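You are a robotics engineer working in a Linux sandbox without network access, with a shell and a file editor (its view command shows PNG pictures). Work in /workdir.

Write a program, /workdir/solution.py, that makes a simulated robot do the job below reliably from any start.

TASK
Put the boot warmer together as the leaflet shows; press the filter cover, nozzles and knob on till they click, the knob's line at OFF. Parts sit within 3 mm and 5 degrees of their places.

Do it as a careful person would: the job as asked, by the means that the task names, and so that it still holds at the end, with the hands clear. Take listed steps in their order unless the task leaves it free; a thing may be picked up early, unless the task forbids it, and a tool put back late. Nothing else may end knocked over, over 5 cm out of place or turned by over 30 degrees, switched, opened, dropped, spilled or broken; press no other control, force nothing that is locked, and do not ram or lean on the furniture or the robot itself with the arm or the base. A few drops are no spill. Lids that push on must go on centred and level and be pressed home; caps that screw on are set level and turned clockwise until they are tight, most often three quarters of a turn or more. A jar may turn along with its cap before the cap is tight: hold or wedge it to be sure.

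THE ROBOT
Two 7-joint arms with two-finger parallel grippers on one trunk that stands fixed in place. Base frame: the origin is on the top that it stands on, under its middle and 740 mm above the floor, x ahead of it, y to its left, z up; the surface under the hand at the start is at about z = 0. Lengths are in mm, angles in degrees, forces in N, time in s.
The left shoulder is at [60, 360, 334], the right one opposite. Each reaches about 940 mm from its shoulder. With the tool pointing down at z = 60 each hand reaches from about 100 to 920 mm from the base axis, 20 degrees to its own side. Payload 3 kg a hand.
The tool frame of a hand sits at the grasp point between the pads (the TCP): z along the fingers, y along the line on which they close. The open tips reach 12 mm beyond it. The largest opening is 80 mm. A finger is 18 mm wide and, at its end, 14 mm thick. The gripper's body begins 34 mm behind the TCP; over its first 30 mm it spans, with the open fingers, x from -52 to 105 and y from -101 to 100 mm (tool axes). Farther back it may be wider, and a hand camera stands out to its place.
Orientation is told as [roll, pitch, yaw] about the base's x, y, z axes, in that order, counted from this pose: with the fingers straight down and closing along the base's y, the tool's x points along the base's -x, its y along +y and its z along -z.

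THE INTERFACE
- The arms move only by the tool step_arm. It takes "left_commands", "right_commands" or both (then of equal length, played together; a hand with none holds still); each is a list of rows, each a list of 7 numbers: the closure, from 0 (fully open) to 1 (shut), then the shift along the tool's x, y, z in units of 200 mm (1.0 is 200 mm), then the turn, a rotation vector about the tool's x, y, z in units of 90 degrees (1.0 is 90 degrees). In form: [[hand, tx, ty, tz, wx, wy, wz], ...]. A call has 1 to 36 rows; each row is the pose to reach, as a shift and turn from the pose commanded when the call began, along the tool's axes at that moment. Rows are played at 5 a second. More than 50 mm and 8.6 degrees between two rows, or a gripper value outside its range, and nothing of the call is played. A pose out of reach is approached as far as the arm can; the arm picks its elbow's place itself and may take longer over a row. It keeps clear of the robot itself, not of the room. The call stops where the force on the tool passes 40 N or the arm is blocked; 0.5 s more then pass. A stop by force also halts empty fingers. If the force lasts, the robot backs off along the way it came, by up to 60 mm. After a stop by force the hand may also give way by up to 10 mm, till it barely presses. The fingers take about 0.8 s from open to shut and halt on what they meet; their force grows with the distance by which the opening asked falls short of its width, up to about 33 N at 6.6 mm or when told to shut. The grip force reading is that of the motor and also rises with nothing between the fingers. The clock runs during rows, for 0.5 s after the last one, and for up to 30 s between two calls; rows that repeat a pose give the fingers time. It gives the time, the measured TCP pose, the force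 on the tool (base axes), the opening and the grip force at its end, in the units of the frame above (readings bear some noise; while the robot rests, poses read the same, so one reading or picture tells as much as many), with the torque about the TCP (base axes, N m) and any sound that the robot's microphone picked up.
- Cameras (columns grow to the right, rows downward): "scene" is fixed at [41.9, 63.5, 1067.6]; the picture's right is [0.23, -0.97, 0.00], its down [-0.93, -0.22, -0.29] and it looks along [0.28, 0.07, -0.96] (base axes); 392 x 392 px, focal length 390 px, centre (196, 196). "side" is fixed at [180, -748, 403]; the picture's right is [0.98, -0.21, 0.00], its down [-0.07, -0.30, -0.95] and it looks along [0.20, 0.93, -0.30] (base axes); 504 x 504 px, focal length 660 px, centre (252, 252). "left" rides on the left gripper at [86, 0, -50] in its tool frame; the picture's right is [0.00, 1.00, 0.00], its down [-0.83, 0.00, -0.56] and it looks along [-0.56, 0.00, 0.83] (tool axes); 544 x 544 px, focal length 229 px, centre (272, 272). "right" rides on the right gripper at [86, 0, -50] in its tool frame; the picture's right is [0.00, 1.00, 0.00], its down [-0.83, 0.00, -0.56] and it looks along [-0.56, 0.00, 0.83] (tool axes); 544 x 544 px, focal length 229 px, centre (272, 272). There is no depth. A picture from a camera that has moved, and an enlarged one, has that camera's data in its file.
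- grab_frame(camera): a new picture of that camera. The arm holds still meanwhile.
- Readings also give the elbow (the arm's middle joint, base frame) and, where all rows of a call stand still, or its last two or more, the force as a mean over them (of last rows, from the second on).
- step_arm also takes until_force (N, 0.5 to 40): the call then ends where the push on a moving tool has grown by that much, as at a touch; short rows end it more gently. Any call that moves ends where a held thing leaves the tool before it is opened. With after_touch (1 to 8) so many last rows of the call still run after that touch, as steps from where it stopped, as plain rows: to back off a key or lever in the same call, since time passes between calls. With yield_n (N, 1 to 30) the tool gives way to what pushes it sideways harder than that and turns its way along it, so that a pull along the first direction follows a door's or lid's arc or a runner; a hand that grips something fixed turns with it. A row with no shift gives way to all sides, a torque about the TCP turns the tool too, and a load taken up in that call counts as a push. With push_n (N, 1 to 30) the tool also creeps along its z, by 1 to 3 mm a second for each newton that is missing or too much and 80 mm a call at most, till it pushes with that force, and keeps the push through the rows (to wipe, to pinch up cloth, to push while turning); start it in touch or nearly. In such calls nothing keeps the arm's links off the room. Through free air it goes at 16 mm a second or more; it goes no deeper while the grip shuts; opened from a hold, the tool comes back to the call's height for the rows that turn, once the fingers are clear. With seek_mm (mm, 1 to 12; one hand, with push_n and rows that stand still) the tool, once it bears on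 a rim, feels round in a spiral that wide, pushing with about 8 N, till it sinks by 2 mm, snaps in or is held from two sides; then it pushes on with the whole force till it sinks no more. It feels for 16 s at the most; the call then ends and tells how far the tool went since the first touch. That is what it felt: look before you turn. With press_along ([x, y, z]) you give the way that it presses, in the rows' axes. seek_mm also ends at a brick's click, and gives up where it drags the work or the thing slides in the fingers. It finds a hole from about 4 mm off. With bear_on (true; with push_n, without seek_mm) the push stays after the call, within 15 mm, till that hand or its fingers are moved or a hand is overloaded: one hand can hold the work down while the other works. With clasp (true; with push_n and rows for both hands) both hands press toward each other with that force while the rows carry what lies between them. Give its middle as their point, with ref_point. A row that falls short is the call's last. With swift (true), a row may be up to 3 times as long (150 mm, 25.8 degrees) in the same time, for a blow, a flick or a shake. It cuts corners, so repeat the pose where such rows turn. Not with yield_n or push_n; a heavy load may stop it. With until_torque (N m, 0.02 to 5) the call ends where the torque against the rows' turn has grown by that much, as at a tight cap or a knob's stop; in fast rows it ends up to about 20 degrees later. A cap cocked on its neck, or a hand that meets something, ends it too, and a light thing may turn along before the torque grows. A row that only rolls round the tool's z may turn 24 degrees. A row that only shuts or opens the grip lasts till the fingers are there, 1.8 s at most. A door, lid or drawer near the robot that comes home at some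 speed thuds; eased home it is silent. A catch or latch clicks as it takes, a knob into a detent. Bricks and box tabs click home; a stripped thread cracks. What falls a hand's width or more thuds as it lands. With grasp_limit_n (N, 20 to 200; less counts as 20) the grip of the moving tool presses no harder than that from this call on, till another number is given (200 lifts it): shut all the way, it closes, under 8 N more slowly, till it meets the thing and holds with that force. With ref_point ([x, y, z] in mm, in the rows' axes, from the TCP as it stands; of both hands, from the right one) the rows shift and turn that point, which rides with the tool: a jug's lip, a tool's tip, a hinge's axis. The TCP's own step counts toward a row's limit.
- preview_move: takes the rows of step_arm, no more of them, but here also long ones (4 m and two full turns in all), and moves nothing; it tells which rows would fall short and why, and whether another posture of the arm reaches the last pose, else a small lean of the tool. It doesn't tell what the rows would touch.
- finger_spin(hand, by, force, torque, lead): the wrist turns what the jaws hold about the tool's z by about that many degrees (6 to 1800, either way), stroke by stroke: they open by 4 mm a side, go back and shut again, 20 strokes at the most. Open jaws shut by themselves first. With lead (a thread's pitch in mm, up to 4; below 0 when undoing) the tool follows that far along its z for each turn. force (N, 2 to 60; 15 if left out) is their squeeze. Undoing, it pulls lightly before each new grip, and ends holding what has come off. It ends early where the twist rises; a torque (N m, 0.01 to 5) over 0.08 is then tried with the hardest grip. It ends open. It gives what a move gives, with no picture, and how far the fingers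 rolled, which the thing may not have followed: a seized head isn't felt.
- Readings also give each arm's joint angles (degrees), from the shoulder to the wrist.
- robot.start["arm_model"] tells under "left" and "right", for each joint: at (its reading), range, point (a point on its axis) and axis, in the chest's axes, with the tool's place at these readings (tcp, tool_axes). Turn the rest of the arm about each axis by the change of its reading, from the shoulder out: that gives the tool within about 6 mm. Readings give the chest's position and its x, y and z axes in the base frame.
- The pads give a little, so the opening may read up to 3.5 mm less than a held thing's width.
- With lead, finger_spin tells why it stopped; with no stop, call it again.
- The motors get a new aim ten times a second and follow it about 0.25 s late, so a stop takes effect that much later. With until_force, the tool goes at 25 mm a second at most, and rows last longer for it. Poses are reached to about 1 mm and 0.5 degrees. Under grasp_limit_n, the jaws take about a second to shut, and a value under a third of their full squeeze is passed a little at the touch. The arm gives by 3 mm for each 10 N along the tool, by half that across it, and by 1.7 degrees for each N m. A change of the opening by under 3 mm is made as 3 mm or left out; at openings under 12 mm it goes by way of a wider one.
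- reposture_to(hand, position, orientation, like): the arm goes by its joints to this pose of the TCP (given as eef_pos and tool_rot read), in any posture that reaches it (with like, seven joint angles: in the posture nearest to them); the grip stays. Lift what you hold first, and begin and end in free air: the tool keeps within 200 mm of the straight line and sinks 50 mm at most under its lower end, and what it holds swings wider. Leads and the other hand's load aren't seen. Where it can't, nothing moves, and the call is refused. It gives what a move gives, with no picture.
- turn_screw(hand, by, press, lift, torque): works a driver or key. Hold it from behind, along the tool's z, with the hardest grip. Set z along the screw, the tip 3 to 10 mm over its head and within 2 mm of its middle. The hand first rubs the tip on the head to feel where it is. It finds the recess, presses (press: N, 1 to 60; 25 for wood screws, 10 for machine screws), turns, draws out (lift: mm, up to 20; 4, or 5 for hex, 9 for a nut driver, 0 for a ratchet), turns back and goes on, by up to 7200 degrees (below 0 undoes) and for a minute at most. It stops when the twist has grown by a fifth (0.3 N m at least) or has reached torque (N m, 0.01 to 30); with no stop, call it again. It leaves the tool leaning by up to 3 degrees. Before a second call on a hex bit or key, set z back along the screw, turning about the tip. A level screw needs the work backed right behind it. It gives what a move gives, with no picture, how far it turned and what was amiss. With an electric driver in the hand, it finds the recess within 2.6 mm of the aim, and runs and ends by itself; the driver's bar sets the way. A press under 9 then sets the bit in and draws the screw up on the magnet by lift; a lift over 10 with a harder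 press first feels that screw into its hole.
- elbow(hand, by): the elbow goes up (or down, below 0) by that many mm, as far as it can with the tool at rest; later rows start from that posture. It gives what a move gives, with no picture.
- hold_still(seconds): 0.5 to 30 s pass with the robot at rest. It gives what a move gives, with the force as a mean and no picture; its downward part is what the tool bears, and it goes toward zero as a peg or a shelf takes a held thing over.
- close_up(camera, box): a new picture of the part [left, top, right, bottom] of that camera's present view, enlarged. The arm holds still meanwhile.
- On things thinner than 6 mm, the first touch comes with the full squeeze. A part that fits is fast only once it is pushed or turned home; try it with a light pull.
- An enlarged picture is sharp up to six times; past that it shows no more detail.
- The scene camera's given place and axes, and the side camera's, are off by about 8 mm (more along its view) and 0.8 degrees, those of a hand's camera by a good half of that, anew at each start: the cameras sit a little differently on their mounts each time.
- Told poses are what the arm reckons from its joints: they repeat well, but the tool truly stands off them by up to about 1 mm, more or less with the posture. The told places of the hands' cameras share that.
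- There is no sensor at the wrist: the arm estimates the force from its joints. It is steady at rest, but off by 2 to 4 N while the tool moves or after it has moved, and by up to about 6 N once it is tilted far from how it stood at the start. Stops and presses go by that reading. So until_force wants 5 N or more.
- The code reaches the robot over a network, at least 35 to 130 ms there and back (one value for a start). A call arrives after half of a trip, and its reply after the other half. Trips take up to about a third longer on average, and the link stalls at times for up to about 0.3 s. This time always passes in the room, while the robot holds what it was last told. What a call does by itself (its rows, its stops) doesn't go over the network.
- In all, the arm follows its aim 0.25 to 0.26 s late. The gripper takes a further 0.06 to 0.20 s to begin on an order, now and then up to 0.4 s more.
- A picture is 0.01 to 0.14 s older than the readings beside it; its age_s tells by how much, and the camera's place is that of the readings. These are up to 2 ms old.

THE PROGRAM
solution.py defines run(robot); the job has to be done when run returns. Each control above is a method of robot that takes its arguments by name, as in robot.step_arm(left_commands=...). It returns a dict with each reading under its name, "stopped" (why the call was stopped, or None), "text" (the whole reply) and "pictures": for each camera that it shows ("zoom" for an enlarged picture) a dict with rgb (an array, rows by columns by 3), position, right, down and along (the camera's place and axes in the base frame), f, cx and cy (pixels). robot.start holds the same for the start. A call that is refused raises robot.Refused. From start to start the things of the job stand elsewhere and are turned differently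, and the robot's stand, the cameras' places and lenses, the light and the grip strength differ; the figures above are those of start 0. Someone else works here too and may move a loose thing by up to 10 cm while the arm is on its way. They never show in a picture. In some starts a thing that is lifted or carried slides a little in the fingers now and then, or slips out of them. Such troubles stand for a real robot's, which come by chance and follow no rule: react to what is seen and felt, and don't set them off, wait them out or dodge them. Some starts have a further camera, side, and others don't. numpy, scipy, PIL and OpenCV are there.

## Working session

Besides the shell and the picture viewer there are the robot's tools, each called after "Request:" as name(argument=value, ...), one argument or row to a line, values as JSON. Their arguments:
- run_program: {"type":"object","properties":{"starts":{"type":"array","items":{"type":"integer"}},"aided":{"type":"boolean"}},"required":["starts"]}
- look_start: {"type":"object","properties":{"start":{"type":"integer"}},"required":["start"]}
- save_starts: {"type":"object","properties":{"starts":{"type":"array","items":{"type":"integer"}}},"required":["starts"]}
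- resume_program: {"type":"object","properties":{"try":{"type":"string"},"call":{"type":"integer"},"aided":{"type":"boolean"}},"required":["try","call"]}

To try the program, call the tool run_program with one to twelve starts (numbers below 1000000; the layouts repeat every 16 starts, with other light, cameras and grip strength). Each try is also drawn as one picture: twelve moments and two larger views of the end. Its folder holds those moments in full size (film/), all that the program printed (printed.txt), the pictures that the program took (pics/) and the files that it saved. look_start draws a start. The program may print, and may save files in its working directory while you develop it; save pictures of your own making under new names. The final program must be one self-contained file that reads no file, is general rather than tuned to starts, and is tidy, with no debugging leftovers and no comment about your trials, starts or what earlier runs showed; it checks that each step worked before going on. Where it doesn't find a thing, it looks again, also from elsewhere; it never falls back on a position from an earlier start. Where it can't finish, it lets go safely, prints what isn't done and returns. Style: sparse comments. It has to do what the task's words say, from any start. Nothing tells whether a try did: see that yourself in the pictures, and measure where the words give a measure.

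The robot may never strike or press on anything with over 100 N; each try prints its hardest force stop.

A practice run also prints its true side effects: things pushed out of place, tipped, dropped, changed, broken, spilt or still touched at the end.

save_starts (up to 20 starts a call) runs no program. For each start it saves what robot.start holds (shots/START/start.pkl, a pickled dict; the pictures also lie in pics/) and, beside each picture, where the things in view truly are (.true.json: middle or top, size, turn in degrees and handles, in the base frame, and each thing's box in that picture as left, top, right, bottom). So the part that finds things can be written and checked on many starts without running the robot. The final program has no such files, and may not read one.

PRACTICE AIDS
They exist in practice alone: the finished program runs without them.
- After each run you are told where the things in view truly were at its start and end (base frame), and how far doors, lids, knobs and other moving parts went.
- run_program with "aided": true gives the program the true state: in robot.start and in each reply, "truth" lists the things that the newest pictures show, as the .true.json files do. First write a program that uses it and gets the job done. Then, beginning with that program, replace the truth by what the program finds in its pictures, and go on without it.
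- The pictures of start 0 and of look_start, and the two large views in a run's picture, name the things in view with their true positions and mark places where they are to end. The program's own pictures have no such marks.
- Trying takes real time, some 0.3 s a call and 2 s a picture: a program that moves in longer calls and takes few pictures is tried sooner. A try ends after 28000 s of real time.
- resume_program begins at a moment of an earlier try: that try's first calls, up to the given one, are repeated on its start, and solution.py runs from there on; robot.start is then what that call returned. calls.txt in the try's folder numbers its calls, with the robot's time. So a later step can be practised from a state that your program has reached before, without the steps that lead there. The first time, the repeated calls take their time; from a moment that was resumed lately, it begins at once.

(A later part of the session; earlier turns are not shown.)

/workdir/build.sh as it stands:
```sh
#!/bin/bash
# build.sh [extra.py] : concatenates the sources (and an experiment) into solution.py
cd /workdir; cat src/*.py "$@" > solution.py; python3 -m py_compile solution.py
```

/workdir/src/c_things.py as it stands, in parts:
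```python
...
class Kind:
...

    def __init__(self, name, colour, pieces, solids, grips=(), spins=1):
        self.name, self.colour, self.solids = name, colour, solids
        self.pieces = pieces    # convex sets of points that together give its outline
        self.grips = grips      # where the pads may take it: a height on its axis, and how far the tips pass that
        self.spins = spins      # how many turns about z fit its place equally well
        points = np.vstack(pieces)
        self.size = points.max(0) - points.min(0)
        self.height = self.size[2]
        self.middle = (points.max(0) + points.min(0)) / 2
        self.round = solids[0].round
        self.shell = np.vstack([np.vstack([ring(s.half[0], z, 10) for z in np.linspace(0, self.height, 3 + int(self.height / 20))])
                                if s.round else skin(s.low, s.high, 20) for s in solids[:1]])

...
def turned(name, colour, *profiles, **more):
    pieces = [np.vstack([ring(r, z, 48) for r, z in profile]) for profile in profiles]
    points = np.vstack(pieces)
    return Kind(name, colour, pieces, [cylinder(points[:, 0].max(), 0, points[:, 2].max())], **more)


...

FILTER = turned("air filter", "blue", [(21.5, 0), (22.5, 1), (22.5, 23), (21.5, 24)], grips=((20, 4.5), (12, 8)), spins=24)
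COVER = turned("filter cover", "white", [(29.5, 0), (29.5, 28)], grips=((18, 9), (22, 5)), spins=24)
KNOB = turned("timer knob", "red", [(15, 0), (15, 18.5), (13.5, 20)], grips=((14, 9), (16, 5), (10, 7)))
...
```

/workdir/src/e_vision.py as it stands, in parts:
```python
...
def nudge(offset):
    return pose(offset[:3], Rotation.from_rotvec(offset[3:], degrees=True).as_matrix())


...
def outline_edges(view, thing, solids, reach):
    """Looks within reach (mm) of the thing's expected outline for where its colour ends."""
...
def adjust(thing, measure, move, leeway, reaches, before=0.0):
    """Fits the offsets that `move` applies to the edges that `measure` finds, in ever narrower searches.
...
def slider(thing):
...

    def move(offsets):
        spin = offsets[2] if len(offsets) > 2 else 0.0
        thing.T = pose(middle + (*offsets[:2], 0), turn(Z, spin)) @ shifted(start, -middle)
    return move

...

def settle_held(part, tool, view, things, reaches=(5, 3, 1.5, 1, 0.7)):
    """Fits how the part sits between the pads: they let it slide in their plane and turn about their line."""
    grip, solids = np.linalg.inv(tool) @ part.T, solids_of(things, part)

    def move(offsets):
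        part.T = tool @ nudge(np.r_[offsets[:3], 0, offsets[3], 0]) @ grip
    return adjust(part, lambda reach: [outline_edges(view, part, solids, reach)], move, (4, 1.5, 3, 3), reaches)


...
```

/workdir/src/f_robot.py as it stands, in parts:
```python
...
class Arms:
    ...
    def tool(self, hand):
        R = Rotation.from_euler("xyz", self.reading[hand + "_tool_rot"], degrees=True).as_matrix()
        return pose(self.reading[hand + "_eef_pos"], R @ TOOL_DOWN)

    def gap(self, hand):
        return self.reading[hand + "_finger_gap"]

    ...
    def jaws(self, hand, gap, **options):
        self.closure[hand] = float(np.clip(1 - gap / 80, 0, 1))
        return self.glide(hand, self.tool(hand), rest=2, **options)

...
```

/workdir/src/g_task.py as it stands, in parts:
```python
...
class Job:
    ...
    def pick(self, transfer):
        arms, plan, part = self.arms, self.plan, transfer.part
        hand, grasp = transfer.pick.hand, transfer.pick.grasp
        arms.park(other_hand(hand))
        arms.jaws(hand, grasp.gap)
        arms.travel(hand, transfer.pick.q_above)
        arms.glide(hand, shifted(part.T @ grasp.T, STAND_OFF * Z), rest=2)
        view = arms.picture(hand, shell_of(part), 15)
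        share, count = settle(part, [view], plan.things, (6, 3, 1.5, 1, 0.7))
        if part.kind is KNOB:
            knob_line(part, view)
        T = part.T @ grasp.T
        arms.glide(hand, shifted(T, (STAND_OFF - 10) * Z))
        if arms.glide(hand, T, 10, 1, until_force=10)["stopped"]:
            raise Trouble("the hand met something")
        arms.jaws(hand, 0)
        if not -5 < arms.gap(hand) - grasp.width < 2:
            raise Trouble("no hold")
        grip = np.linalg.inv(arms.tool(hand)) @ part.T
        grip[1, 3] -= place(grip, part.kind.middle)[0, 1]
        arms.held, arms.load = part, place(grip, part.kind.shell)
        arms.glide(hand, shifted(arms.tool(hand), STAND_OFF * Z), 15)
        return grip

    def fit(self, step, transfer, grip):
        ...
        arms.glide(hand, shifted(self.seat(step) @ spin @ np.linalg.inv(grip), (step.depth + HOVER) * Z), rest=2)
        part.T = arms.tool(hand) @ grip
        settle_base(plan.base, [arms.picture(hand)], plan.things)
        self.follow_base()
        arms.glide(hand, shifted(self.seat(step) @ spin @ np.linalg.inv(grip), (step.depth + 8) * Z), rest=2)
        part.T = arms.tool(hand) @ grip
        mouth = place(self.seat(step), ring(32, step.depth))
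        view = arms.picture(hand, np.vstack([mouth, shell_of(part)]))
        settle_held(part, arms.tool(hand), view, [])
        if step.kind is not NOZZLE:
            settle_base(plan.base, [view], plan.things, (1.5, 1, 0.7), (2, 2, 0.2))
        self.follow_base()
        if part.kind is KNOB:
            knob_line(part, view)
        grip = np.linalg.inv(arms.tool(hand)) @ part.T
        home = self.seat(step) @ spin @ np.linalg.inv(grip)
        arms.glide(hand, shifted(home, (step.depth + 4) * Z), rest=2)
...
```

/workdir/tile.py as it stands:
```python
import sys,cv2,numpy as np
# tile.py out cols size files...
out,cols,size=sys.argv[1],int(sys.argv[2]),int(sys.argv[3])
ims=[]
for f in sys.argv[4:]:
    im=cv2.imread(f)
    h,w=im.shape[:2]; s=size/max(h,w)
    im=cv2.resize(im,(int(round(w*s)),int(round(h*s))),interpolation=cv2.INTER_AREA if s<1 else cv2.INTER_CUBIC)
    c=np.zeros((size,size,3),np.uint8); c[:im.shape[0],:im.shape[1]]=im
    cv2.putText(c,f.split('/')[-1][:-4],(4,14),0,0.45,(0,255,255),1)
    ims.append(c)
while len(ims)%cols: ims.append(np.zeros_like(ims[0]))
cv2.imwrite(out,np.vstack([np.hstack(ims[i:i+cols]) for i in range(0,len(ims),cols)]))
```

View /tmp/t.png

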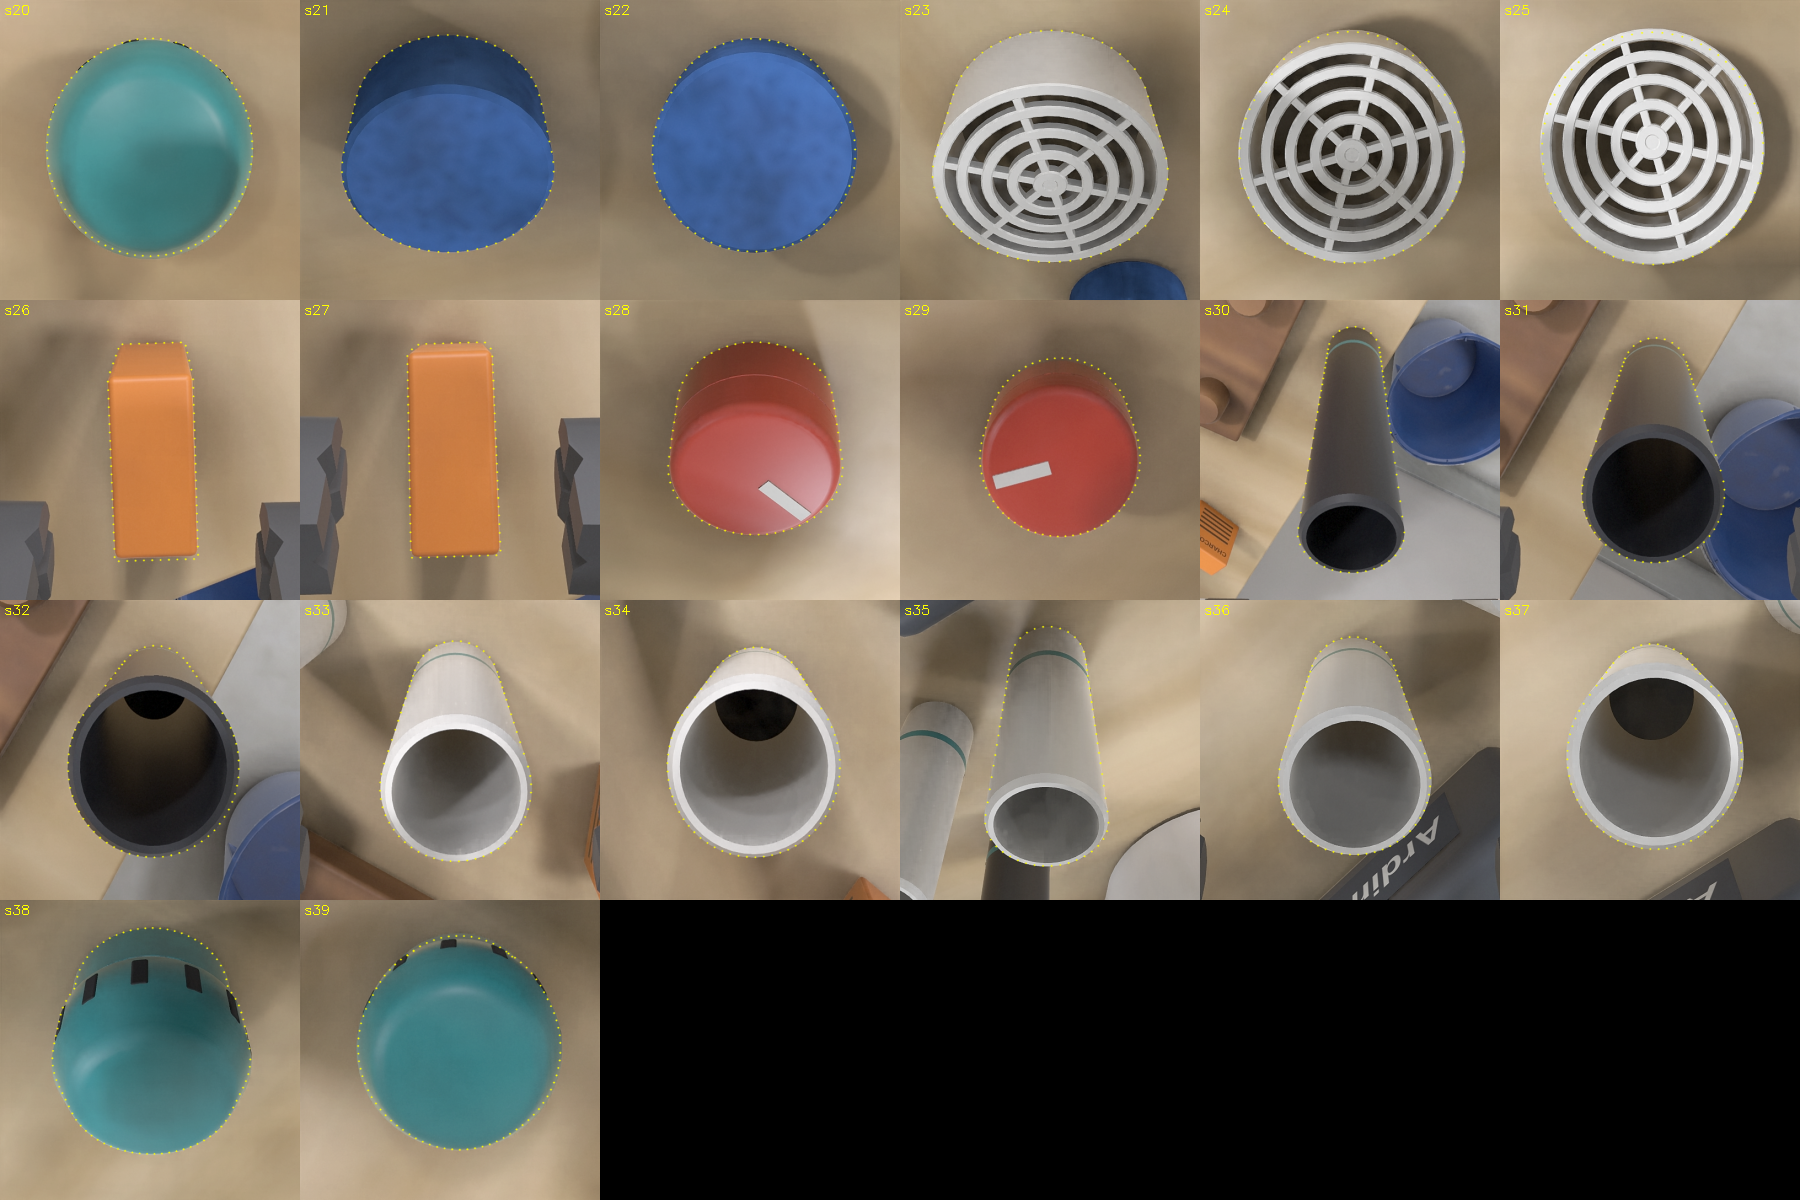

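```bash
cd /workdir; python3 - <<'E'
s=open('src/c_things.py').read()
s=s.replace('''grips=(), spins=1):''','''grips=(), spins=1, soft=False):''')
s=s.replace('''self.name, self.colour, self.solids = name, colour, solids''','''self.name, self.colour, self.solids, self.soft = name, colour, solids, soft''')
s=s.replace('''FILTER = turned("air filter", "blue", [(21.5, 0), (22.5, 1), (22.5, 23), (21.5, 24)], grips=((20, 4.5), (12, 8)), spins=24)''','''FILTER = turned("air filter", "blue", [(21.5, 0), (22.5, 1), (22.5, 23), (21.5, 24)],
                grips=((20, 4.5), (12, 8)), spins=24, soft=True)''')
open('src/c_things.py','w').write(s)
s=open('src/e_vision.py').read()
s=s.replace('''def settle_held(part, tool, view, things, reaches=(5, 3, 1.5, 1, 0.7)):''','''def settle_held(part, tool, gap, view, things, reaches=(5, 3, 1.5, 1, 0.7)):''')
s=s.replace('''    def move(offsets):
        part.T = tool @ nudge(np.r_[offsets[:3], 0, offsets[3], 0]) @ grip
    return adjust(part, lambda reach: [outline_edges(view, part, solids, reach)], move, (4, 1.5, 3, 3), reaches)
''','''    squash = np.diag([1, gap / part.kind.size[0] if part.kind.soft else 1, 1, 1])

    def move(offsets):
        part.T = tool @ squash @ nudge(np.r_[offsets[:3], 0, offsets[3], 0]) @ grip

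    fit = adjust(part, lambda reach: [outline_edges(view, part, solids, reach)], move, (4, 1.5, 3, 3), reaches)
    part.T = tool @ np.linalg.inv(tool @ squash) @ part.T
    return fit
''')
open('src/e_vision.py','w').write(s)
s=open('src/g_task.py').read()
s=s.replace('''        arms.jaws(hand, 0)
        if not -5 <''','''        arms.jaws(hand, grasp.width - 5 if part.kind.soft else 0)
        if not -6 <''')
s=s.replace("settle_held(part, arms.tool(hand), view, [])","settle_held(part, arms.tool(hand), arms.gap(hand), view, [])")
open('src/g_task.py','w').write(s)
E
./build.sh exp/debug.py
```

```text
(no output)
```

Request:
run_program(
  starts=[0],
)

```text
start 0: the program ran to its end; ended at 543 s after 363 calls; force stops 0; side effects: none; picture: runs/027_start0/film.png
truly, at the start (base frame, mm): warmer base middle [362.0, 135.0, 43.0], turned -88.0 degrees; long tube middle [215.0, 473.0, 80.0], turned -73.0 degrees; long tube middle [380.0, 480.0, 80.0], turned -34.0 degrees; short tube middle [467.0, 420.0, 50.0], turned -5.0 degrees; short tube middle [485.0, 74.0, 50.0], turned 74.0 degrees; charcoal cartridge middle [233.0, 304.0, 21.0], turned 122.0 degrees; charcoal cartridge middle [275.0, 390.0, 21.0], turned -83.0 degrees; air filter middle [169.0, 231.0, 12.0], turned 66.0 degrees; nozzle middle [355.0, -102.0, 21.0], turned 13.0 degrees; nozzle middle [339.0, -199.0, 21.0], turned 8.0 degrees; nozzle middle [429.0, -97.0, 21.0], turned -107.0 degrees; nozzle middle [460.0, -220.0, 21.0], turned 50.0 degrees; filter cover middle [188.0, 94.0, 14.0], turned 146.0 degrees; timer knob middle [282.0, -69.0, 10.0], turned -32.0 degrees; leaflet middle [617.0, 115.0, 133.0], turned -90.0 degrees; peg board middle [378.0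, 380.0, 18.0], turned -90.0 degrees
truly, at the end (base frame, mm): warmer base middle [362.0, 135.0, 43.0], turned -88.0 degrees; long tube middle [401.0, 181.0, 142.0], turned -132.0 degrees; long tube middle [498.0, 201.0, 16.0], turned 5.0 degrees; short tube middle [406.0, 0.0, 112.0], turned -63.0 degrees; short tube middle [404.0, 91.0, 112.0], turned 167.0 degrees; charcoal cartridge middle [323.0, 62.0, 83.0], turned 92.0 degrees; charcoal cartridge middle [319.0, 205.0, 83.0], turned -88.0 degrees; air filter middle [321.0, 133.0, 74.0], turned 26.0 degrees; nozzle middle [397.0, 271.0, 107.0], turned 73.0 degrees; nozzle middle [406.0, 1.0, 169.0], turned 24.0 degrees; nozzle middle [401.0, 181.0, 229.0], turned -90.0 degrees; nozzle middle [404.0, 91.0, 169.0], turned 51.0 degrees; filter cover middle [321.0, 134.0, 76.0], turned 163.0 degrees; timer knob middle [325.0, 2.0, 73.0], turned -86.0 degrees
```

```bash
cd /workdir; cut -c1-230 runs/027_start0/debug.txt | sed -n '1,175p'
```

```text
  #1 t1.4 step l  [341.8 453.1 448.3] F [ 0.4  0.1 -0.2] gap 80.0 0.1   
  #2 t2.7 step r  [482.9  49.3 491.4] F [-1.1  0.2  1.6] gap 80.0 0.1   
  settle warmer base -> [367.4 128.7   0. ] by [-8.6  0.7  0. ] [0.  0.  2.1] [0.56, 90.0]
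  settle timer knob -> [282.1 -68.8   0. ] by [0.4 0.4 0. ] [0. 0. 0.] [0.64, 45.0]
  knob_line timer knob -> [282.1 -68.8   0. ] by [0. 0. 0.] [  0.    0.  -30.2] 1.0
STOCK #51 base[361 135  43]0.81 leaf[592 115 132]0.33 boar[378 379   8]1.07 nozz[ 355 -102   21]1.00 nozz[ 339 -199   21]1.00 nozz[429 -97  21]0.99 nozz[ 460 -220   21]0.97 filt[169 231  12]0.99 cart[233 304  21]0.98 cart[275 390 
  cams [ 1.4 -5.4  3.7  0.1 -0.1  0.6] [-1.3 -0.4 -7.7 -0.5  0.4  0.6]
== #51 air filter ('air filter', array([168.8, 231.1,  12. ]), 'FIT', 'right', 'tilt', 0, 'z', 28, 'cost', 13) 3 s
  #52 t65.1 step r  [345.7 -69.9 304.2] F [-0.3  1.   0.5] gap 58.9 0.1   
  #56 t70.9 step r  [168.9 231.   82.2] F [-0.9  0.2  1.3] gap 58.9 0.0   
  settle air filter -> [168.8 231.7   0. ] by [-0.   0.6  0. ] [0. 0. 0.] [1.0, 70.0]
  #58 t72.0 step r  [168.3 232.3  72.6] F [-1.2  0.   1.3] gap 58.9 0.1   
  #59 t74.6 step r {'until_force': 10} [168.9 231.3  27.9] F [-0.7 -0.4  1.6] gap 58.9 0.0   
  #60 t76.3 step r  [168.9 231.3  28.2] F [-0.8 -0.7  2.5] gap 40.6 2.5   
  #61 t77.7 step r  [168.9 231.2  82.7] F [-1.4 -0.2 -0.6] gap 40.5 1.7   
  #64 t81.0 step r  [321.1 133.5 123.6] F [-1.2  1.1  1. ] gap 40.5 1.9   
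  settle_base warmer base -> [361.4 135.    0. ] by [0.7 0.3 0. ] [ 0.   0.  -0.1] [0.69, 254.0]
  #66 t82.2 step r  [321.  132.9 112.1] F [-1.6  0.   1.5] gap 40.4 0.9   
  settle_held air filter -> [322.2 131.2  84.5] by [ 1.3 -1.8  0.6] [-1.2 -0.4  0. ] [1.0, 52.0]
  settle_base warmer base -> [361.4 134.9   0. ] by [-0.1 -0.1  0. ] [0. 0. 0.] [0.7, 31.0]
  #68 t83.6 step r  [320.7 134.8 108.2] F [-1.1  0.2  1.2] gap 40.4 1.1   
  #69 t86.0 step r {'until_force': 8} [320.8 135.4  88.3] F [-0.5  0.7  2.1] gap 40.4 0.8 stopped in row 8 (right hand): the force on the tool changed by as muc  
  #70 t87.4 step r  [320.8 135.4  88.2] F [-0.7  0.5  1.6] gap 58.6 0.1   
  #71 t88.5 step r  [319.9 134.9 124.8] F [-0.9  0.4  1.3] gap 58.6 0.1   
== #71 filter cover ('filter cover', array([187.3,  93.9,  14. ]), 'FIT', 'right', 'tilt', 0, 'z', 21, 'cost', 6) 2 s
  #72 t91.8 step r  [320.  135.  124.7] F [-0.9  0.4  1.2] gap 72.6 0.0   
  #77 t98.8 step r  [187.1  94.4  75.9] F [0.2 0.7 1.3] gap 72.6 0.0   
  settle filter cover -> [187.4  93.8   0. ] by [ 0.2 -0.1  0. ] [0. 0. 0.] [0.91, 64.0]
  #79 t99.7 step r  [187.5  93.4  66. ] F [-0.5  1.   2. ] gap 72.6 0.0   
  #80 t102.3 step r {'until_force': 10} [187.5  94.5  20.9] F [-0.5  0.7  1.8] gap 72.6 0.2   
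  #81 t103.8 step r  [187.5  94.5  20.9] F [-0.5  0.7  1.9] gap 58.3 32.8   
  #82 t105.2 step r  [187.7  93.9  75.9] F [-1.3  0.6  0.3] gap 58.3 32.6   
  #86 t110.0 step r  [321.9 134.5 125.5] F [-1.1  0.8  1.1] gap 58.3 32.9   
  settle_base warmer base -> [361.1 134.2   0. ] by [-0.3 -0.7  0. ] [0.  0.  0.1] [0.68, 177.0]
  #88 t111.3 step r  [321.4 133.5 112.6] F [-1.5  1.4  1.1] gap 58.3 33.0   
  settle_held filter cover -> [320.8 132.9  92.4] by [-0.2 -0.2  0.7] [-0.2  0.2  0. ] [0.95, 60.0]
  settle_base warmer base -> [361.1 134.6   0. ] by [0.  0.4 0. ] [ 0.  0. -0.] [0.61, 17.0]
  #90 t112.7 step r  [321.1 134.7 108.5] F [-0.8  1.3  0.7] gap 58.3 32.5   
  #91 t115.4 step r {'until_force': 8} [321.5 134.3  84.5] F [-1.8  0.3  2.2] gap 58.3 33.1 stopped in row 11 (right hand): the force on the tool changed by as mu  
  #92 t117.7 step r {'push_n': 28} [321.5 134.2  82.9] F [ -7.8 -11.5  29.4] gap 58.3 33.2  HEARD snap 
  #93 t119.5 step r  [321.4 134.   82.8] F [-1.1  0.9  1. ] gap 73.3 0.1   
  #94 t120.7 step r  [321.9 134.  115.6] F [-1.5  1.3  1.4] gap 73.3 0.0   
== #94 charcoal cartridge ('charcoal cartridge', array([275.2, 390.5,  21. ]), 'FIT', 'right', 'tilt', 0, 'z', 44, 'cost', 10) 2 s
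  #95 t124.6 step r  [321.8 134.2 115.5] F [-1.4  1.3  1.2] gap 31.9 0.1   
  #100 t131.7 step r  [275.2 390.2  99.1] F [-1.3 -1.   0.5] gap 31.9 0.0   
  settle charcoal cartridge -> [275.2 391.4   0. ] by [0.  0.9 0. ] [0.  0.  0.5] [0.84, 59.0]
  #102 t132.6 step r  [275.2 392.   89. ] F [-2.3  0.1  0.8] gap 31.9 0.1   
  #103 t135.2 step r {'until_force': 10} [275.2 391.3  43.9] F [-1.4  0.6  1.6] gap 31.9 0.2   
  #104 t136.5 step r  [275.1 391.3  43.8] F [-1.6  0.6  1.6] gap 17.1 32.9   
  #105 t137.9 step r  [275.6 391.5  98.7] F [-1.5  1.  -0.2] gap 17.1 32.7   
  #109 t143.5 step r  [319.5 206.2 141.5] F [-1.   1.2  0.8] gap 17.1 33.0   
  settle_base warmer base -> [361.5 134.6   0. ] by [ 0.4 -0.   0. ] [0. 0. 0.] [0.72, 199.0]
  #111 t144.8 step r  [318.9 205.2 130.1] F [0.3 0.7 1.1] gap 17.1 33.6   
  settle_held charcoal cartridge -> [319.4 205.7  85.8] by [ 0.8  0.5 -0.5] [-0.1 -0.   0. ] [1.0, 49.0]
  settle_base warmer base -> [361.5 134.7   0. ] by [0.  0.1 0. ] [ 0.  0. -0.] [0.93, 27.0]
  #113 t146.1 step r  [318.9 205.1 126.5] F [-0.5  0.7  1.5] gap 17.1 32.7   
  #114 t148.7 step r {'until_force': 8} [319.1 205.5 105.5] F [-1.3  0.1  1.9] gap 17.1 32.8 stopped in row 9 (right hand): the force on the tool changed by as muc  
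  #115 t150.1 step r  [319.1 205.5 105.5] F [-1.1 -0.1  0.8] gap 32.1 0.0   
  #116 t151.2 step r  [319.2 204.5 143.4] F [-1.5  0.2  0. ] gap 32.1 0.1   
== #116 charcoal cartridge ('charcoal cartridge', array([233.4, 304. ,  21. ]), 'FIT', 'right', 'tilt', 0, 'z', 44, 'cost', 14) 1 s
  #117 t153.4 step r  [319.2 204.6 143.1] F [-1.6  0.2  0. ] gap 32.1 0.1   
  #119 t155.8 step r  [233.2 304.   99. ] F [-0.8  0.7  0.9] gap 32.1 0.0   
  settle charcoal cartridge -> [233.1 305.    0. ] by [-0.3  1.   0. ] [0.  0.  0.3] [0.86, 60.0]
  #121 t156.8 step r  [233.5 304.6  89.6] F [-1.2  1.6  1.6] gap 32.1 0.0   
  #122 t159.3 step r {'until_force': 10} [233.6 304.9  43.5] F [-1.2  1.6  2.1] gap 32.1 0.2   
  #123 t160.9 step r  [233.6 304.9  43.6] F [-1.   1.9  2.4] gap 17.1 33.0   
  #124 t162.2 step r  [233.7 304.2  98.5] F [-0.3  0.3  0. ] gap 17.1 32.7   
  #127 t166.2 step r  [324.   61.7 141.8] F [-1.   1.6  1.3] gap 17.1 33.1   
  settle_base warmer base -> [361.3 134.9   0. ] by [-0.2  0.2  0. ] [0.  0.  0.1] [0.7, 207.0]
  #129 t167.5 step r  [323.   61.3 128.9] F [-0.1  1.1  1.6] gap 17.1 33.2   
  settle_held charcoal cartridge -> [323.3  62.1  85. ] by [ 0.7  0.5 -0.3] [ 0.2  0.  -0. ] [1.0, 49.0]
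  settle_base warmer base -> [361.6 134.8   0. ] by [ 0.2 -0.1  0. ] [ 0.  0. -0.] [0.97, 28.0]
  #131 t168.8 step r  [323.2  61.3 126.4] F [-1.   1.   1.5] gap 17.1 32.9   
  #132 t171.3 step r {'until_force': 8} [323.2  61.7 105.6] F [-1.1  2.3  2.7] gap 17.1 32.9 stopped in row 9 (right hand): the force on the tool changed by as muc  
  #133 t173.6 step r {'push_n': 28} [323.7  62.6 105.5] F [-4.8 -2.7 27.8] gap 17.1 32.6   
  #134 t175.5 step r  [323.6  62.6 105.7] F [-0.9  1.4  1.2] gap 32.1 0.0   
  #135 t176.7 step r  [323.4  61.2 132.6] F [-0.9  1.1  0. ] gap 32.1 0.1   
== #135 timer knob ('timer knob', array([282.1, -68.8,  10. ]), array([ 240., -160.,    0.]), 'left', 'tilt', 0, 'z', 23, 'cost', 8) 9 s
  #140 t194.3 step l  [118.4 310.6 864.1] F [0.5 2.9 0.4] gap 43.9 0.1   
  #144 t199.9 step l  [281.6 -69.1  78. ] F [ 0.7 -0.2  0. ] gap 43.9 0.1   
  settle timer knob -> [282.7 -67.6   0. ] by [0.6 1.2 0. ] [0. 0. 0.] [0.88, 42.0]
  knob_line timer knob -> [282.7 -67.6   0. ] by [0. 0. 0.] [ 0.   0.  -2.8] 1.0
  #146 t200.8 step l  [282.7 -67.5  68.2] F [0.6 0.6 0.5] gap 43.9 0.1   
  #147 t203.4 step l {'until_force': 10} [282.9 -67.5  23. ] F [-0.1  1.2  1. ] gap 43.9 0.0   
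  #148 t205.3 step l  [282.6 -67.5  23. ] F [0.2 0.9 1.3] gap 28.8 33.0   
  #149 t206.7 step l  [282.4 -67.6  78. ] F [-0.8  0.5 -2.1] gap 28.8 32.5   
  #152 t210.4 step l  [ 240.7 -160.    35.4] F [-0.4  0.6 -1. ] gap 28.8 33.9   
  #153 t212.3 step l {'until_force': 6} [ 239.2 -160.7   23.1] F [-1.3  0.9  1.1] gap 28.8 33.0 stopped in row 6 (left hand): the force on the tool changed by as much  
  #154 t213.7 step l  [ 239.2 -160.7   23. ] F [-1.2  1.2  0.9] gap 43.8 0.0   
  #155 t215.0 step l  [ 240.  -159.9   78.6] F [ 0.3 -0.6 -0.6] gap 43.8 0.1   
== #155 timer knob ('timer knob', array([ 240., -160.,   10.]), 'FIT', 'left', 'tilt', 0, 'z', 23, 'cost', 8) 3 s
  #156 t219.4 step l  [ 240.  -159.9   78.5] F [ 0.  -0.7 -0.7] gap 43.8 0.1   
  #158 t221.9 step l  [ 240.  -159.8   78.2] F [ 0.1 -0.8  0.5] gap 43.8 0.1   
  settle timer knob -> [ 238.9 -160.7    0. ] by [-1.1 -0.7  0. ] [0. 0. 0.] [0.93, 65.0]
  knob_line timer knob -> [ 238.9 -160.7    0. ] by [0. 0. 0.] [ 0.   0.  -0.7] 1.0
  #160 t222.9 step l  [ 239.1 -161.2   67.7] F [-0.6  1.1  0.6] gap 43.8 0.0   
  #161 t225.4 step l {'until_force': 10} [ 239.2 -161.1   22.7] F [-0.3  0.3  0.2] gap 43.8 0.2   
  #162 t227.0 step l  [ 239.2 -161.1   22.8] F [-0.2  0.5  0.1] gap 28.8 33.6   
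  #163 t228.3 step l  [ 238.5 -160.2   77.8] F [ 0.5 -0.1 -1.1] gap 28.8 32.5   
  #165 t231.0 step l  [324.7   1.7 116.7] F [-0.7 -0.4 -1.3] gap 28.8 32.8   
  settle_base warmer base -> [362.4 135.6   0. ] by [0.8 0.8 0. ] [ 0.   0.  -0.2] [0.67, 113.0]
  #167 t232.2 step l  [326.    2.5 104.9] F [ 0.1 -0.8  0.1] gap 28.8 33.1   
  settle_held timer knob -> [326.2   1.8  82.1] by [ 0.  -0.9 -0. ] [ 0.1 -0.1 -0. ] [0.93, 42.0]
  settle_base warmer base -> [362.4 134.8   0. ] by [ 0.  -0.8  0. ] [0. 0. 0.] [1.0, 1.0]
  knob_line timer knob -> [326.2   1.8  82.1] by [0. 0. 0.] [ 0.   0.  -2.1] 1.0
  #169 t233.6 step l  [325.6   2.1 101.1] F [ 0.1  0.2 -0.4] gap 28.8 33.4   
  #170 t235.6 step l {'until_force': 8} [325.3   2.2  86.7] F [ 0.1  0.2 -0.5] gap 28.8 33.5 stopped in row 7 (left hand): the force on the tool changed by as much  
  #171 t237.9 step l {'push_n': 28} [325.    1.7  81.4] F [-5.   5.7 25.2] gap 28.9 32.9  HEARD snap 
  #172 t239.7 step l  [324.7   1.8  81.4] F [ 0.6  0.4 -0.7] gap 43.9 0.0   
  #173 t240.8 step l  [325.4   2.1 106.2] F [ 0.2  0.9 -0.2] gap 43.9 0.0   
== #173 long tube ('long tube', array([380. , 481.9,  80. ]), 'FIT', 'left', 'tilt', 0, 'z', 144, 'cost', 3) 4 s
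  #174 t245.6 step l  [325.3   2.4 105.7] F [ 0.2  0.9 -0.4] gap 46.9 0.0   
  #179 t252.1 step l  [380.6 482.2 199. ] F [-0.5 -0.5 -1.1] gap 46.9 0.1   
  settle long tube -> [379.4 480.6   0. ] by [-0.6 -1.3  0. ] [0. 0. 0.] [0.71, 113.0]
  #181 t253.0 step l  [379.1 480.6 188.9] F [-0.5  0.4 -1.3] gap 46.9 0.0   
  #182 t255.6 step l {'until_force': 10} [379.1 480.3 143.8] F [ 0.3  0.5 -0.1] gap 46.9 0.1   
  #183 t256.9 step l  [379.1 480.3 143.8] F [0.2 0.5 0.1] gap 31.5 33.0   
  #184 t258.2 step l  [378.6 480.  199.1] F [-0.3  0.1 -0.9] gap 31.5 32.9   
  #187 t261.9 step l  [400.7 271.8 250. ] F [-0.5  0.3 -1.2] gap 31.5 33.2   
  settle_base warmer base -> [360.6 135.3   0. ] by [-1.8  0.5  0. ] [ 0.  0. -0.] [0.54, 225.0]
  #189 t263.2 step l  [398.5 270.9 237.2] F [-1.2  0.   0.2] gap 31.5 33.1   
  settle_held long tube -> [408. 262.  93.] by [ 9.  -8.6 -0.4] [-3.4 -3.6 -0. ] [0.59, 83.0]
  settle_base warmer base -> [360.8 135.    0. ] by [ 0.1 -0.4  0. ] [ 0.  0. -0.] [0.51, 167.0]
  #191 t264.5 step l  [399.2 271.  235. ] F [-0.2  0.  -1.1] gap 31.5 32.8   
  #192 t265.9 step l {'until_force': 8} [399.5 270.6 229.5] F [-0.1  0.4  0.1] gap 31.5 33.0 stopped in row 4 (left hand): the force on the tool changed by as much  
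  #193 t283.1 step l {'push_n': 10, 'seek_mm': 4} [396.4 268.6 228.5] F [ 2.2 -1.1  8. ] gap 31.3 32.9   [-3.4, -1.7, -0.9]
  #194 t284.9 step l  [396.3 268.7 228.6] F [-0.6 -0.8 -1. ] gap 46.4 0.0  HEARD thud 
  #195 t286.2 step l  [394.5 269.  270.9] F [ 0.   0.  -0.9] gap 46.4 0.1   
== #195 long tube ('long tube', array([214.9, 473.9,  80. ]), 'FIT', 'left', 'tilt', 45, 'z', 143, 'cost', 9) 3 s
  #196 t290.3 step l  [394.5 269.  270.7] F [-0.1 -0.3 -1.2] gap 46.4 0.1   
  #199 t294.3 step l  [216.9 475.2 198.1] F [ 0.8 -1.9  1. ] gap 46.4 0.0   
  settle long tube -> [214.2 472.9   0. ] by [-0.7 -1.   0. ] [0. 0. 0.] [0.61, 98.0]
  #201 t295.2 step l  [215.4 473.4 188.3] F [ 1.1 -0.6  1.3] gap 46.4 0.0   
  #202 t297.8 step l {'until_force': 10} [216.3 474.2 142.8] F [0.4 0.2 0.9] gap 46.4 0.0   
  #203 t299.4 step l  [216.3 474.2 142.8] F [0.2 0.1 1.1] gap 31.0 33.0   
  #204 t300.7 step l  [216.5 473.8 197.6] F [ 0.  -0.6 -1.1] gap 31.0 33.2   
  #208 t307.4 step l  [404.1 179.9 249. ] F [-1.3 -1.3 -0.7] gap 31.0 33.1   
  settle_base warmer base -> [360.3 133.9   0. ] by [-0.5 -1.1  0. ] [0.  0.  0.2] [0.56, 102.0]
  #210 t308.6 step l  [403.4 179.6 237.1] F [-1.2 -1.9  1.4] gap 31.0 32.8   
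  settle_held long tube -> [403.  181.1  91.5] by [ 2.1 -0.  -2.8] [-0.1 -0.2 -0. ] [0.54, 85.0]
  settle_base warmer base -> [360.4 135.2   0. ] by [0.  1.3 0. ] [ 0.  0. -0.] [0.96, 48.0]
  #212 t310.0 step l  [401.9 179.3 235.3] F [-0.5 -2.3  0.2] gap 31.0 32.7   
  #213 t313.1 step l {'until_force': 8} [402.1 179.7 204.7] F [-1.1 -1.7  1.5] gap 31.0 32.9 stopped in row 11 (left hand): the force on the tool changed by as muc  
  #214 t314.6 step l  [401.5 180.2 204.8] F [-1.3 -1.8  0.3] gap 46.0 0.0   
  #215 t316.0 step l  [401.3 180.4 251. ] F [-1.5 -1.4  0. ] gap 46.0 0.1   
== #215 short tube ('short tube', array([485. ,  73.9,  50. ]), 'FIT', 'right', 'tilt', 0, 'z', 84, 'cost', 2) 1 s
  #220 t327.0 step r  [ 136.7 -360.2  864.3] F [-2.  -0.4  1.4] gap 46.0 0.1   
  #224 t332.7 step r  [484.9  73.6 138.8] F [-1.   1.1  1.7] gap 46.0 0.0   
  settle short tube -> [485.2  74.3   0. ] by [0.2 0.4 0. ] [0. 0. 0.] [0.55, 88.0]
  #226 t333.6 step r  [485.7  74.6 129.2] F [-1.6  0.8  2.1] gap 46.0 0.1   
  #227 t336.2 step r {'until_force': 10} [484.8  74.7  83.8] F [-0.4  0.9  0.9] gap 46.0 0.0   
  #228 t338.1 step r  [484.8  74.7  83.9] F [-0.4  1.   1. ] gap 31.3 32.5   
  #229 t339.4 step r  [484.3  74.1 138.4] F [-0.2  2.   0. ] gap 31.3 33.2   
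  #234 t346.2 step r  [403.3  90.1 189.5] F [0.6 0.1 1.5] gap 31.3 33.2   
  settle_base warmer base -> [360.8 134.6   0. ] by [ 0.5 -0.6  0. ] [0.  0.  0.1] [0.83, 152.0]
  #236 t347.4 step r  [404.6  90.5 178.7] F [ 0.3 -0.7  1.4] gap 31.3 32.5   
  settle_held short tube -> [405.2  90.9  95.9] by [ 0.6 -0.2  1.1] [ 0.4  0.  -0. ] [0.72, 87.0]
  settle_base warmer base -> [361.1 134.8   0. ] by [0.3 0.2 0. ] [ 0.   0.  -0.1] [0.76, 52.0]
  #238 t348.8 step r  [403.5  91.7 172.4] F [0.6 0.2 1.9] gap 31.3 32.5   
  #239 t351.7 step r {'until_force': 8} [404.3  91.8 146.1] F [0.4 0.7 2.6] gap 31.3 32.9 stopped in row 11 (right hand): the force on the tool changed by as mu  
  #240 t354.1 step r {'push_n': 28} [404.8  92.3 145.8] F [-4.9 -5.1 29.1] gap 31.3 32.8   
  #241 t355.9 step r  [404.7  92.2 145.8] F [-0.4  1.3  1.4] gap 46.4 0.0   
  #242 t357.2 step r  [403.9  91.8 179.1] F [-1.3  0.7 -1. ] gap 46.4 0.1   
== #242 short tube ('short tube', array([466.7, 419.5,  50. ]), 'FIT', 'left', 'tilt', 0, 'z', 84, 'cost', 2) 1 s
  #248 t370.7 step l  [118.4 310.6 863.8] F [0.6 1.3 0.5] gap 46.0 0.0   
  #252 t377.0 step l  [466.5 419.5 138.7] F [ 0.  -0.3 -0.7] gap 46.0 0.0   
  settle short tube -> [467.3 420.8   0. ] by [0.6 1.3 0. ] [0. 0. 0.] [0.84, 135.0]
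  #254 t378.7 step l  [468.2 419.6 129.4] F [ 0.5 -0.3 -0.4] gap 46.0 0.0   
  #255 t381.3 step l {'until_force': 10} [467.5 421.3  83.5] F [-0.3  1.1  0.4] gap 46.0 0.0   
  #256 t382.6 step l  [467.5 421.3  83.5] F [-0.3  1.1  0.8] gap 31.5 32.6   
  #257 t384.0 step l  [466.7 421.1 139.2] F [ 1.  -0.1 -1.5] gap 31.5 33.1   
  #260 t388.3 step l  [406.6   1.6 189.1] F [ 0.6 -0.7  0.6] gap 31.5 32.7   
  settle_base warmer base -> [362.7 134.7   0. ] by [ 1.5 -0.1  0. ] [ 0.   0.  -0.3] [0.42, 63.0]
  #262 t389.6 step l  [408.1   1.3 177.1] F [ 0.4 -1.   0.8] gap 31.5 32.8   
  settle_held short tube -> [408.7   2.   94.6] by [0.9 0.8 1. ] [-0.1  0.1  0. ] [0.65, 86.0]
```

View /workdir/runs/027_start0/film.png

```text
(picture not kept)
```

```bash
cd /workdir/runs/027_start0; python3 ../../tile.py /tmp/t.png 4 450 $(ls v*settle_held.png); cut -c1-200 debug.txt | grep -A22 '== #.* nozzle' | grep -E 'until_force.: 8|push_n|held|==|settle_base'
```

```text
== #268 nozzle ('nozzle', array([ 339.2, -199.1,   21. ]), 'FIT', 'left', 'tilt', 0, 'z', 26, 'cost', 3) 5 s
  settle_base warmer base -> [362.8 134.7   0. ] by [ 0.5 -0.9  0. ] [ 0.   0.  -0.1] [0.41, 47.0]
  settle_held nozzle -> [408.4  -0.9 166.3] by [ 0.6 -1.  -2. ] [ 1.4 -1.3  0. ] [0.56, 45.0]
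  #285 t424.3 step l {'until_force': 8} [408.    1.9 178.3] F [0.1 0.1 1.1] gap 42.9 33.2 stopped in row 7 (left hand): the force on the tool changed by as much  
  #286 t426.7 step l {'push_n': 28} [409.2   0.6 172.9] F [-4.4  2.9 27.8] gap 42.9 33.3  HEARD snap 
== #288 nozzle ('nozzle', array([ 459.9, -219.9,   21. ]), 'FIT', 'left', 'tilt', 0, 'z', 26, 'cost', 3) 4 s
  settle_base warmer base -> [362. 135.   0.] by [-0.9  0.2  0. ] [0.  0.  0.1] [0.4, 50.0]
  settle_held nozzle -> [406.2  91.7 167.7] by [ 0.6 -0.1 -0.1] [ 1.3 -1.3  0. ] [0.71, 55.0]
  #307 t457.0 step l {'until_force': 8} [405.1  91.6 179.3] F [ 0.9 -0.2 -0.1] gap 42.8 33.3 stopped in row 6 (left hand): the force on the tool changed by as much  
  #308 t459.4 step l {'push_n': 28} [406.1  90.4 173.4] F [-3.7  5.6 27.5] gap 42.8 33.2  HEARD snap 
== #310 nozzle ('nozzle', array([429.2, -97. ,  21. ]), 'FIT', 'right', 'tilt', 0, 'z', 26, 'cost', 7) 5 s
  settle_base warmer base -> [360.9 134.9   0. ] by [-1.  -0.1  0. ] [0.  0.  0.4] [0.64, 84.0]
  settle_held nozzle -> [403.7 181.  229.2] by [2.  0.1 0.5] [-1.1 -2.   0. ] [0.92, 72.0]
  #331 t495.5 step r {'until_force': 8} [400.6 181.7 239.4] F [ 0.1  0.6 -0.2] gap 42.8 33.2 stopped in row 6 (right hand): the force on the tool changed by as muc  
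  #332 t497.9 step r {'push_n': 28} [402.  182.9 233.2] F [-1.7 -2.2 27.3] gap 42.8 33.1  HEARD snap 
== #334 nozzle ('nozzle', array([ 355.1, -102.4,   21. ]), 'FIT', 'right', 'tilt', 0, 'z', 26, 'cost', 4) 0 s
  settle_base warmer base -> [361.1 135.1   0. ] by [0.1 0.2 0. ] [0. 0. 0.] [0.76, 97.0]
  settle_held nozzle -> [400.1 271.7 229. ] by [1.5 0.5 0.7] [-0.8 -1.6 -0. ] [0.92, 74.0]
  #355 t528.5 step r {'until_force': 8} [398.2 270.7 228.5] F [-0.4  0.3 -0.1] gap 42.8 32.7   
  #356 t530.8 step r {'push_n': 28} [398.  270.4 173.8] F [-0.7  1.1  0.8] gap 42.8 33.2   
```

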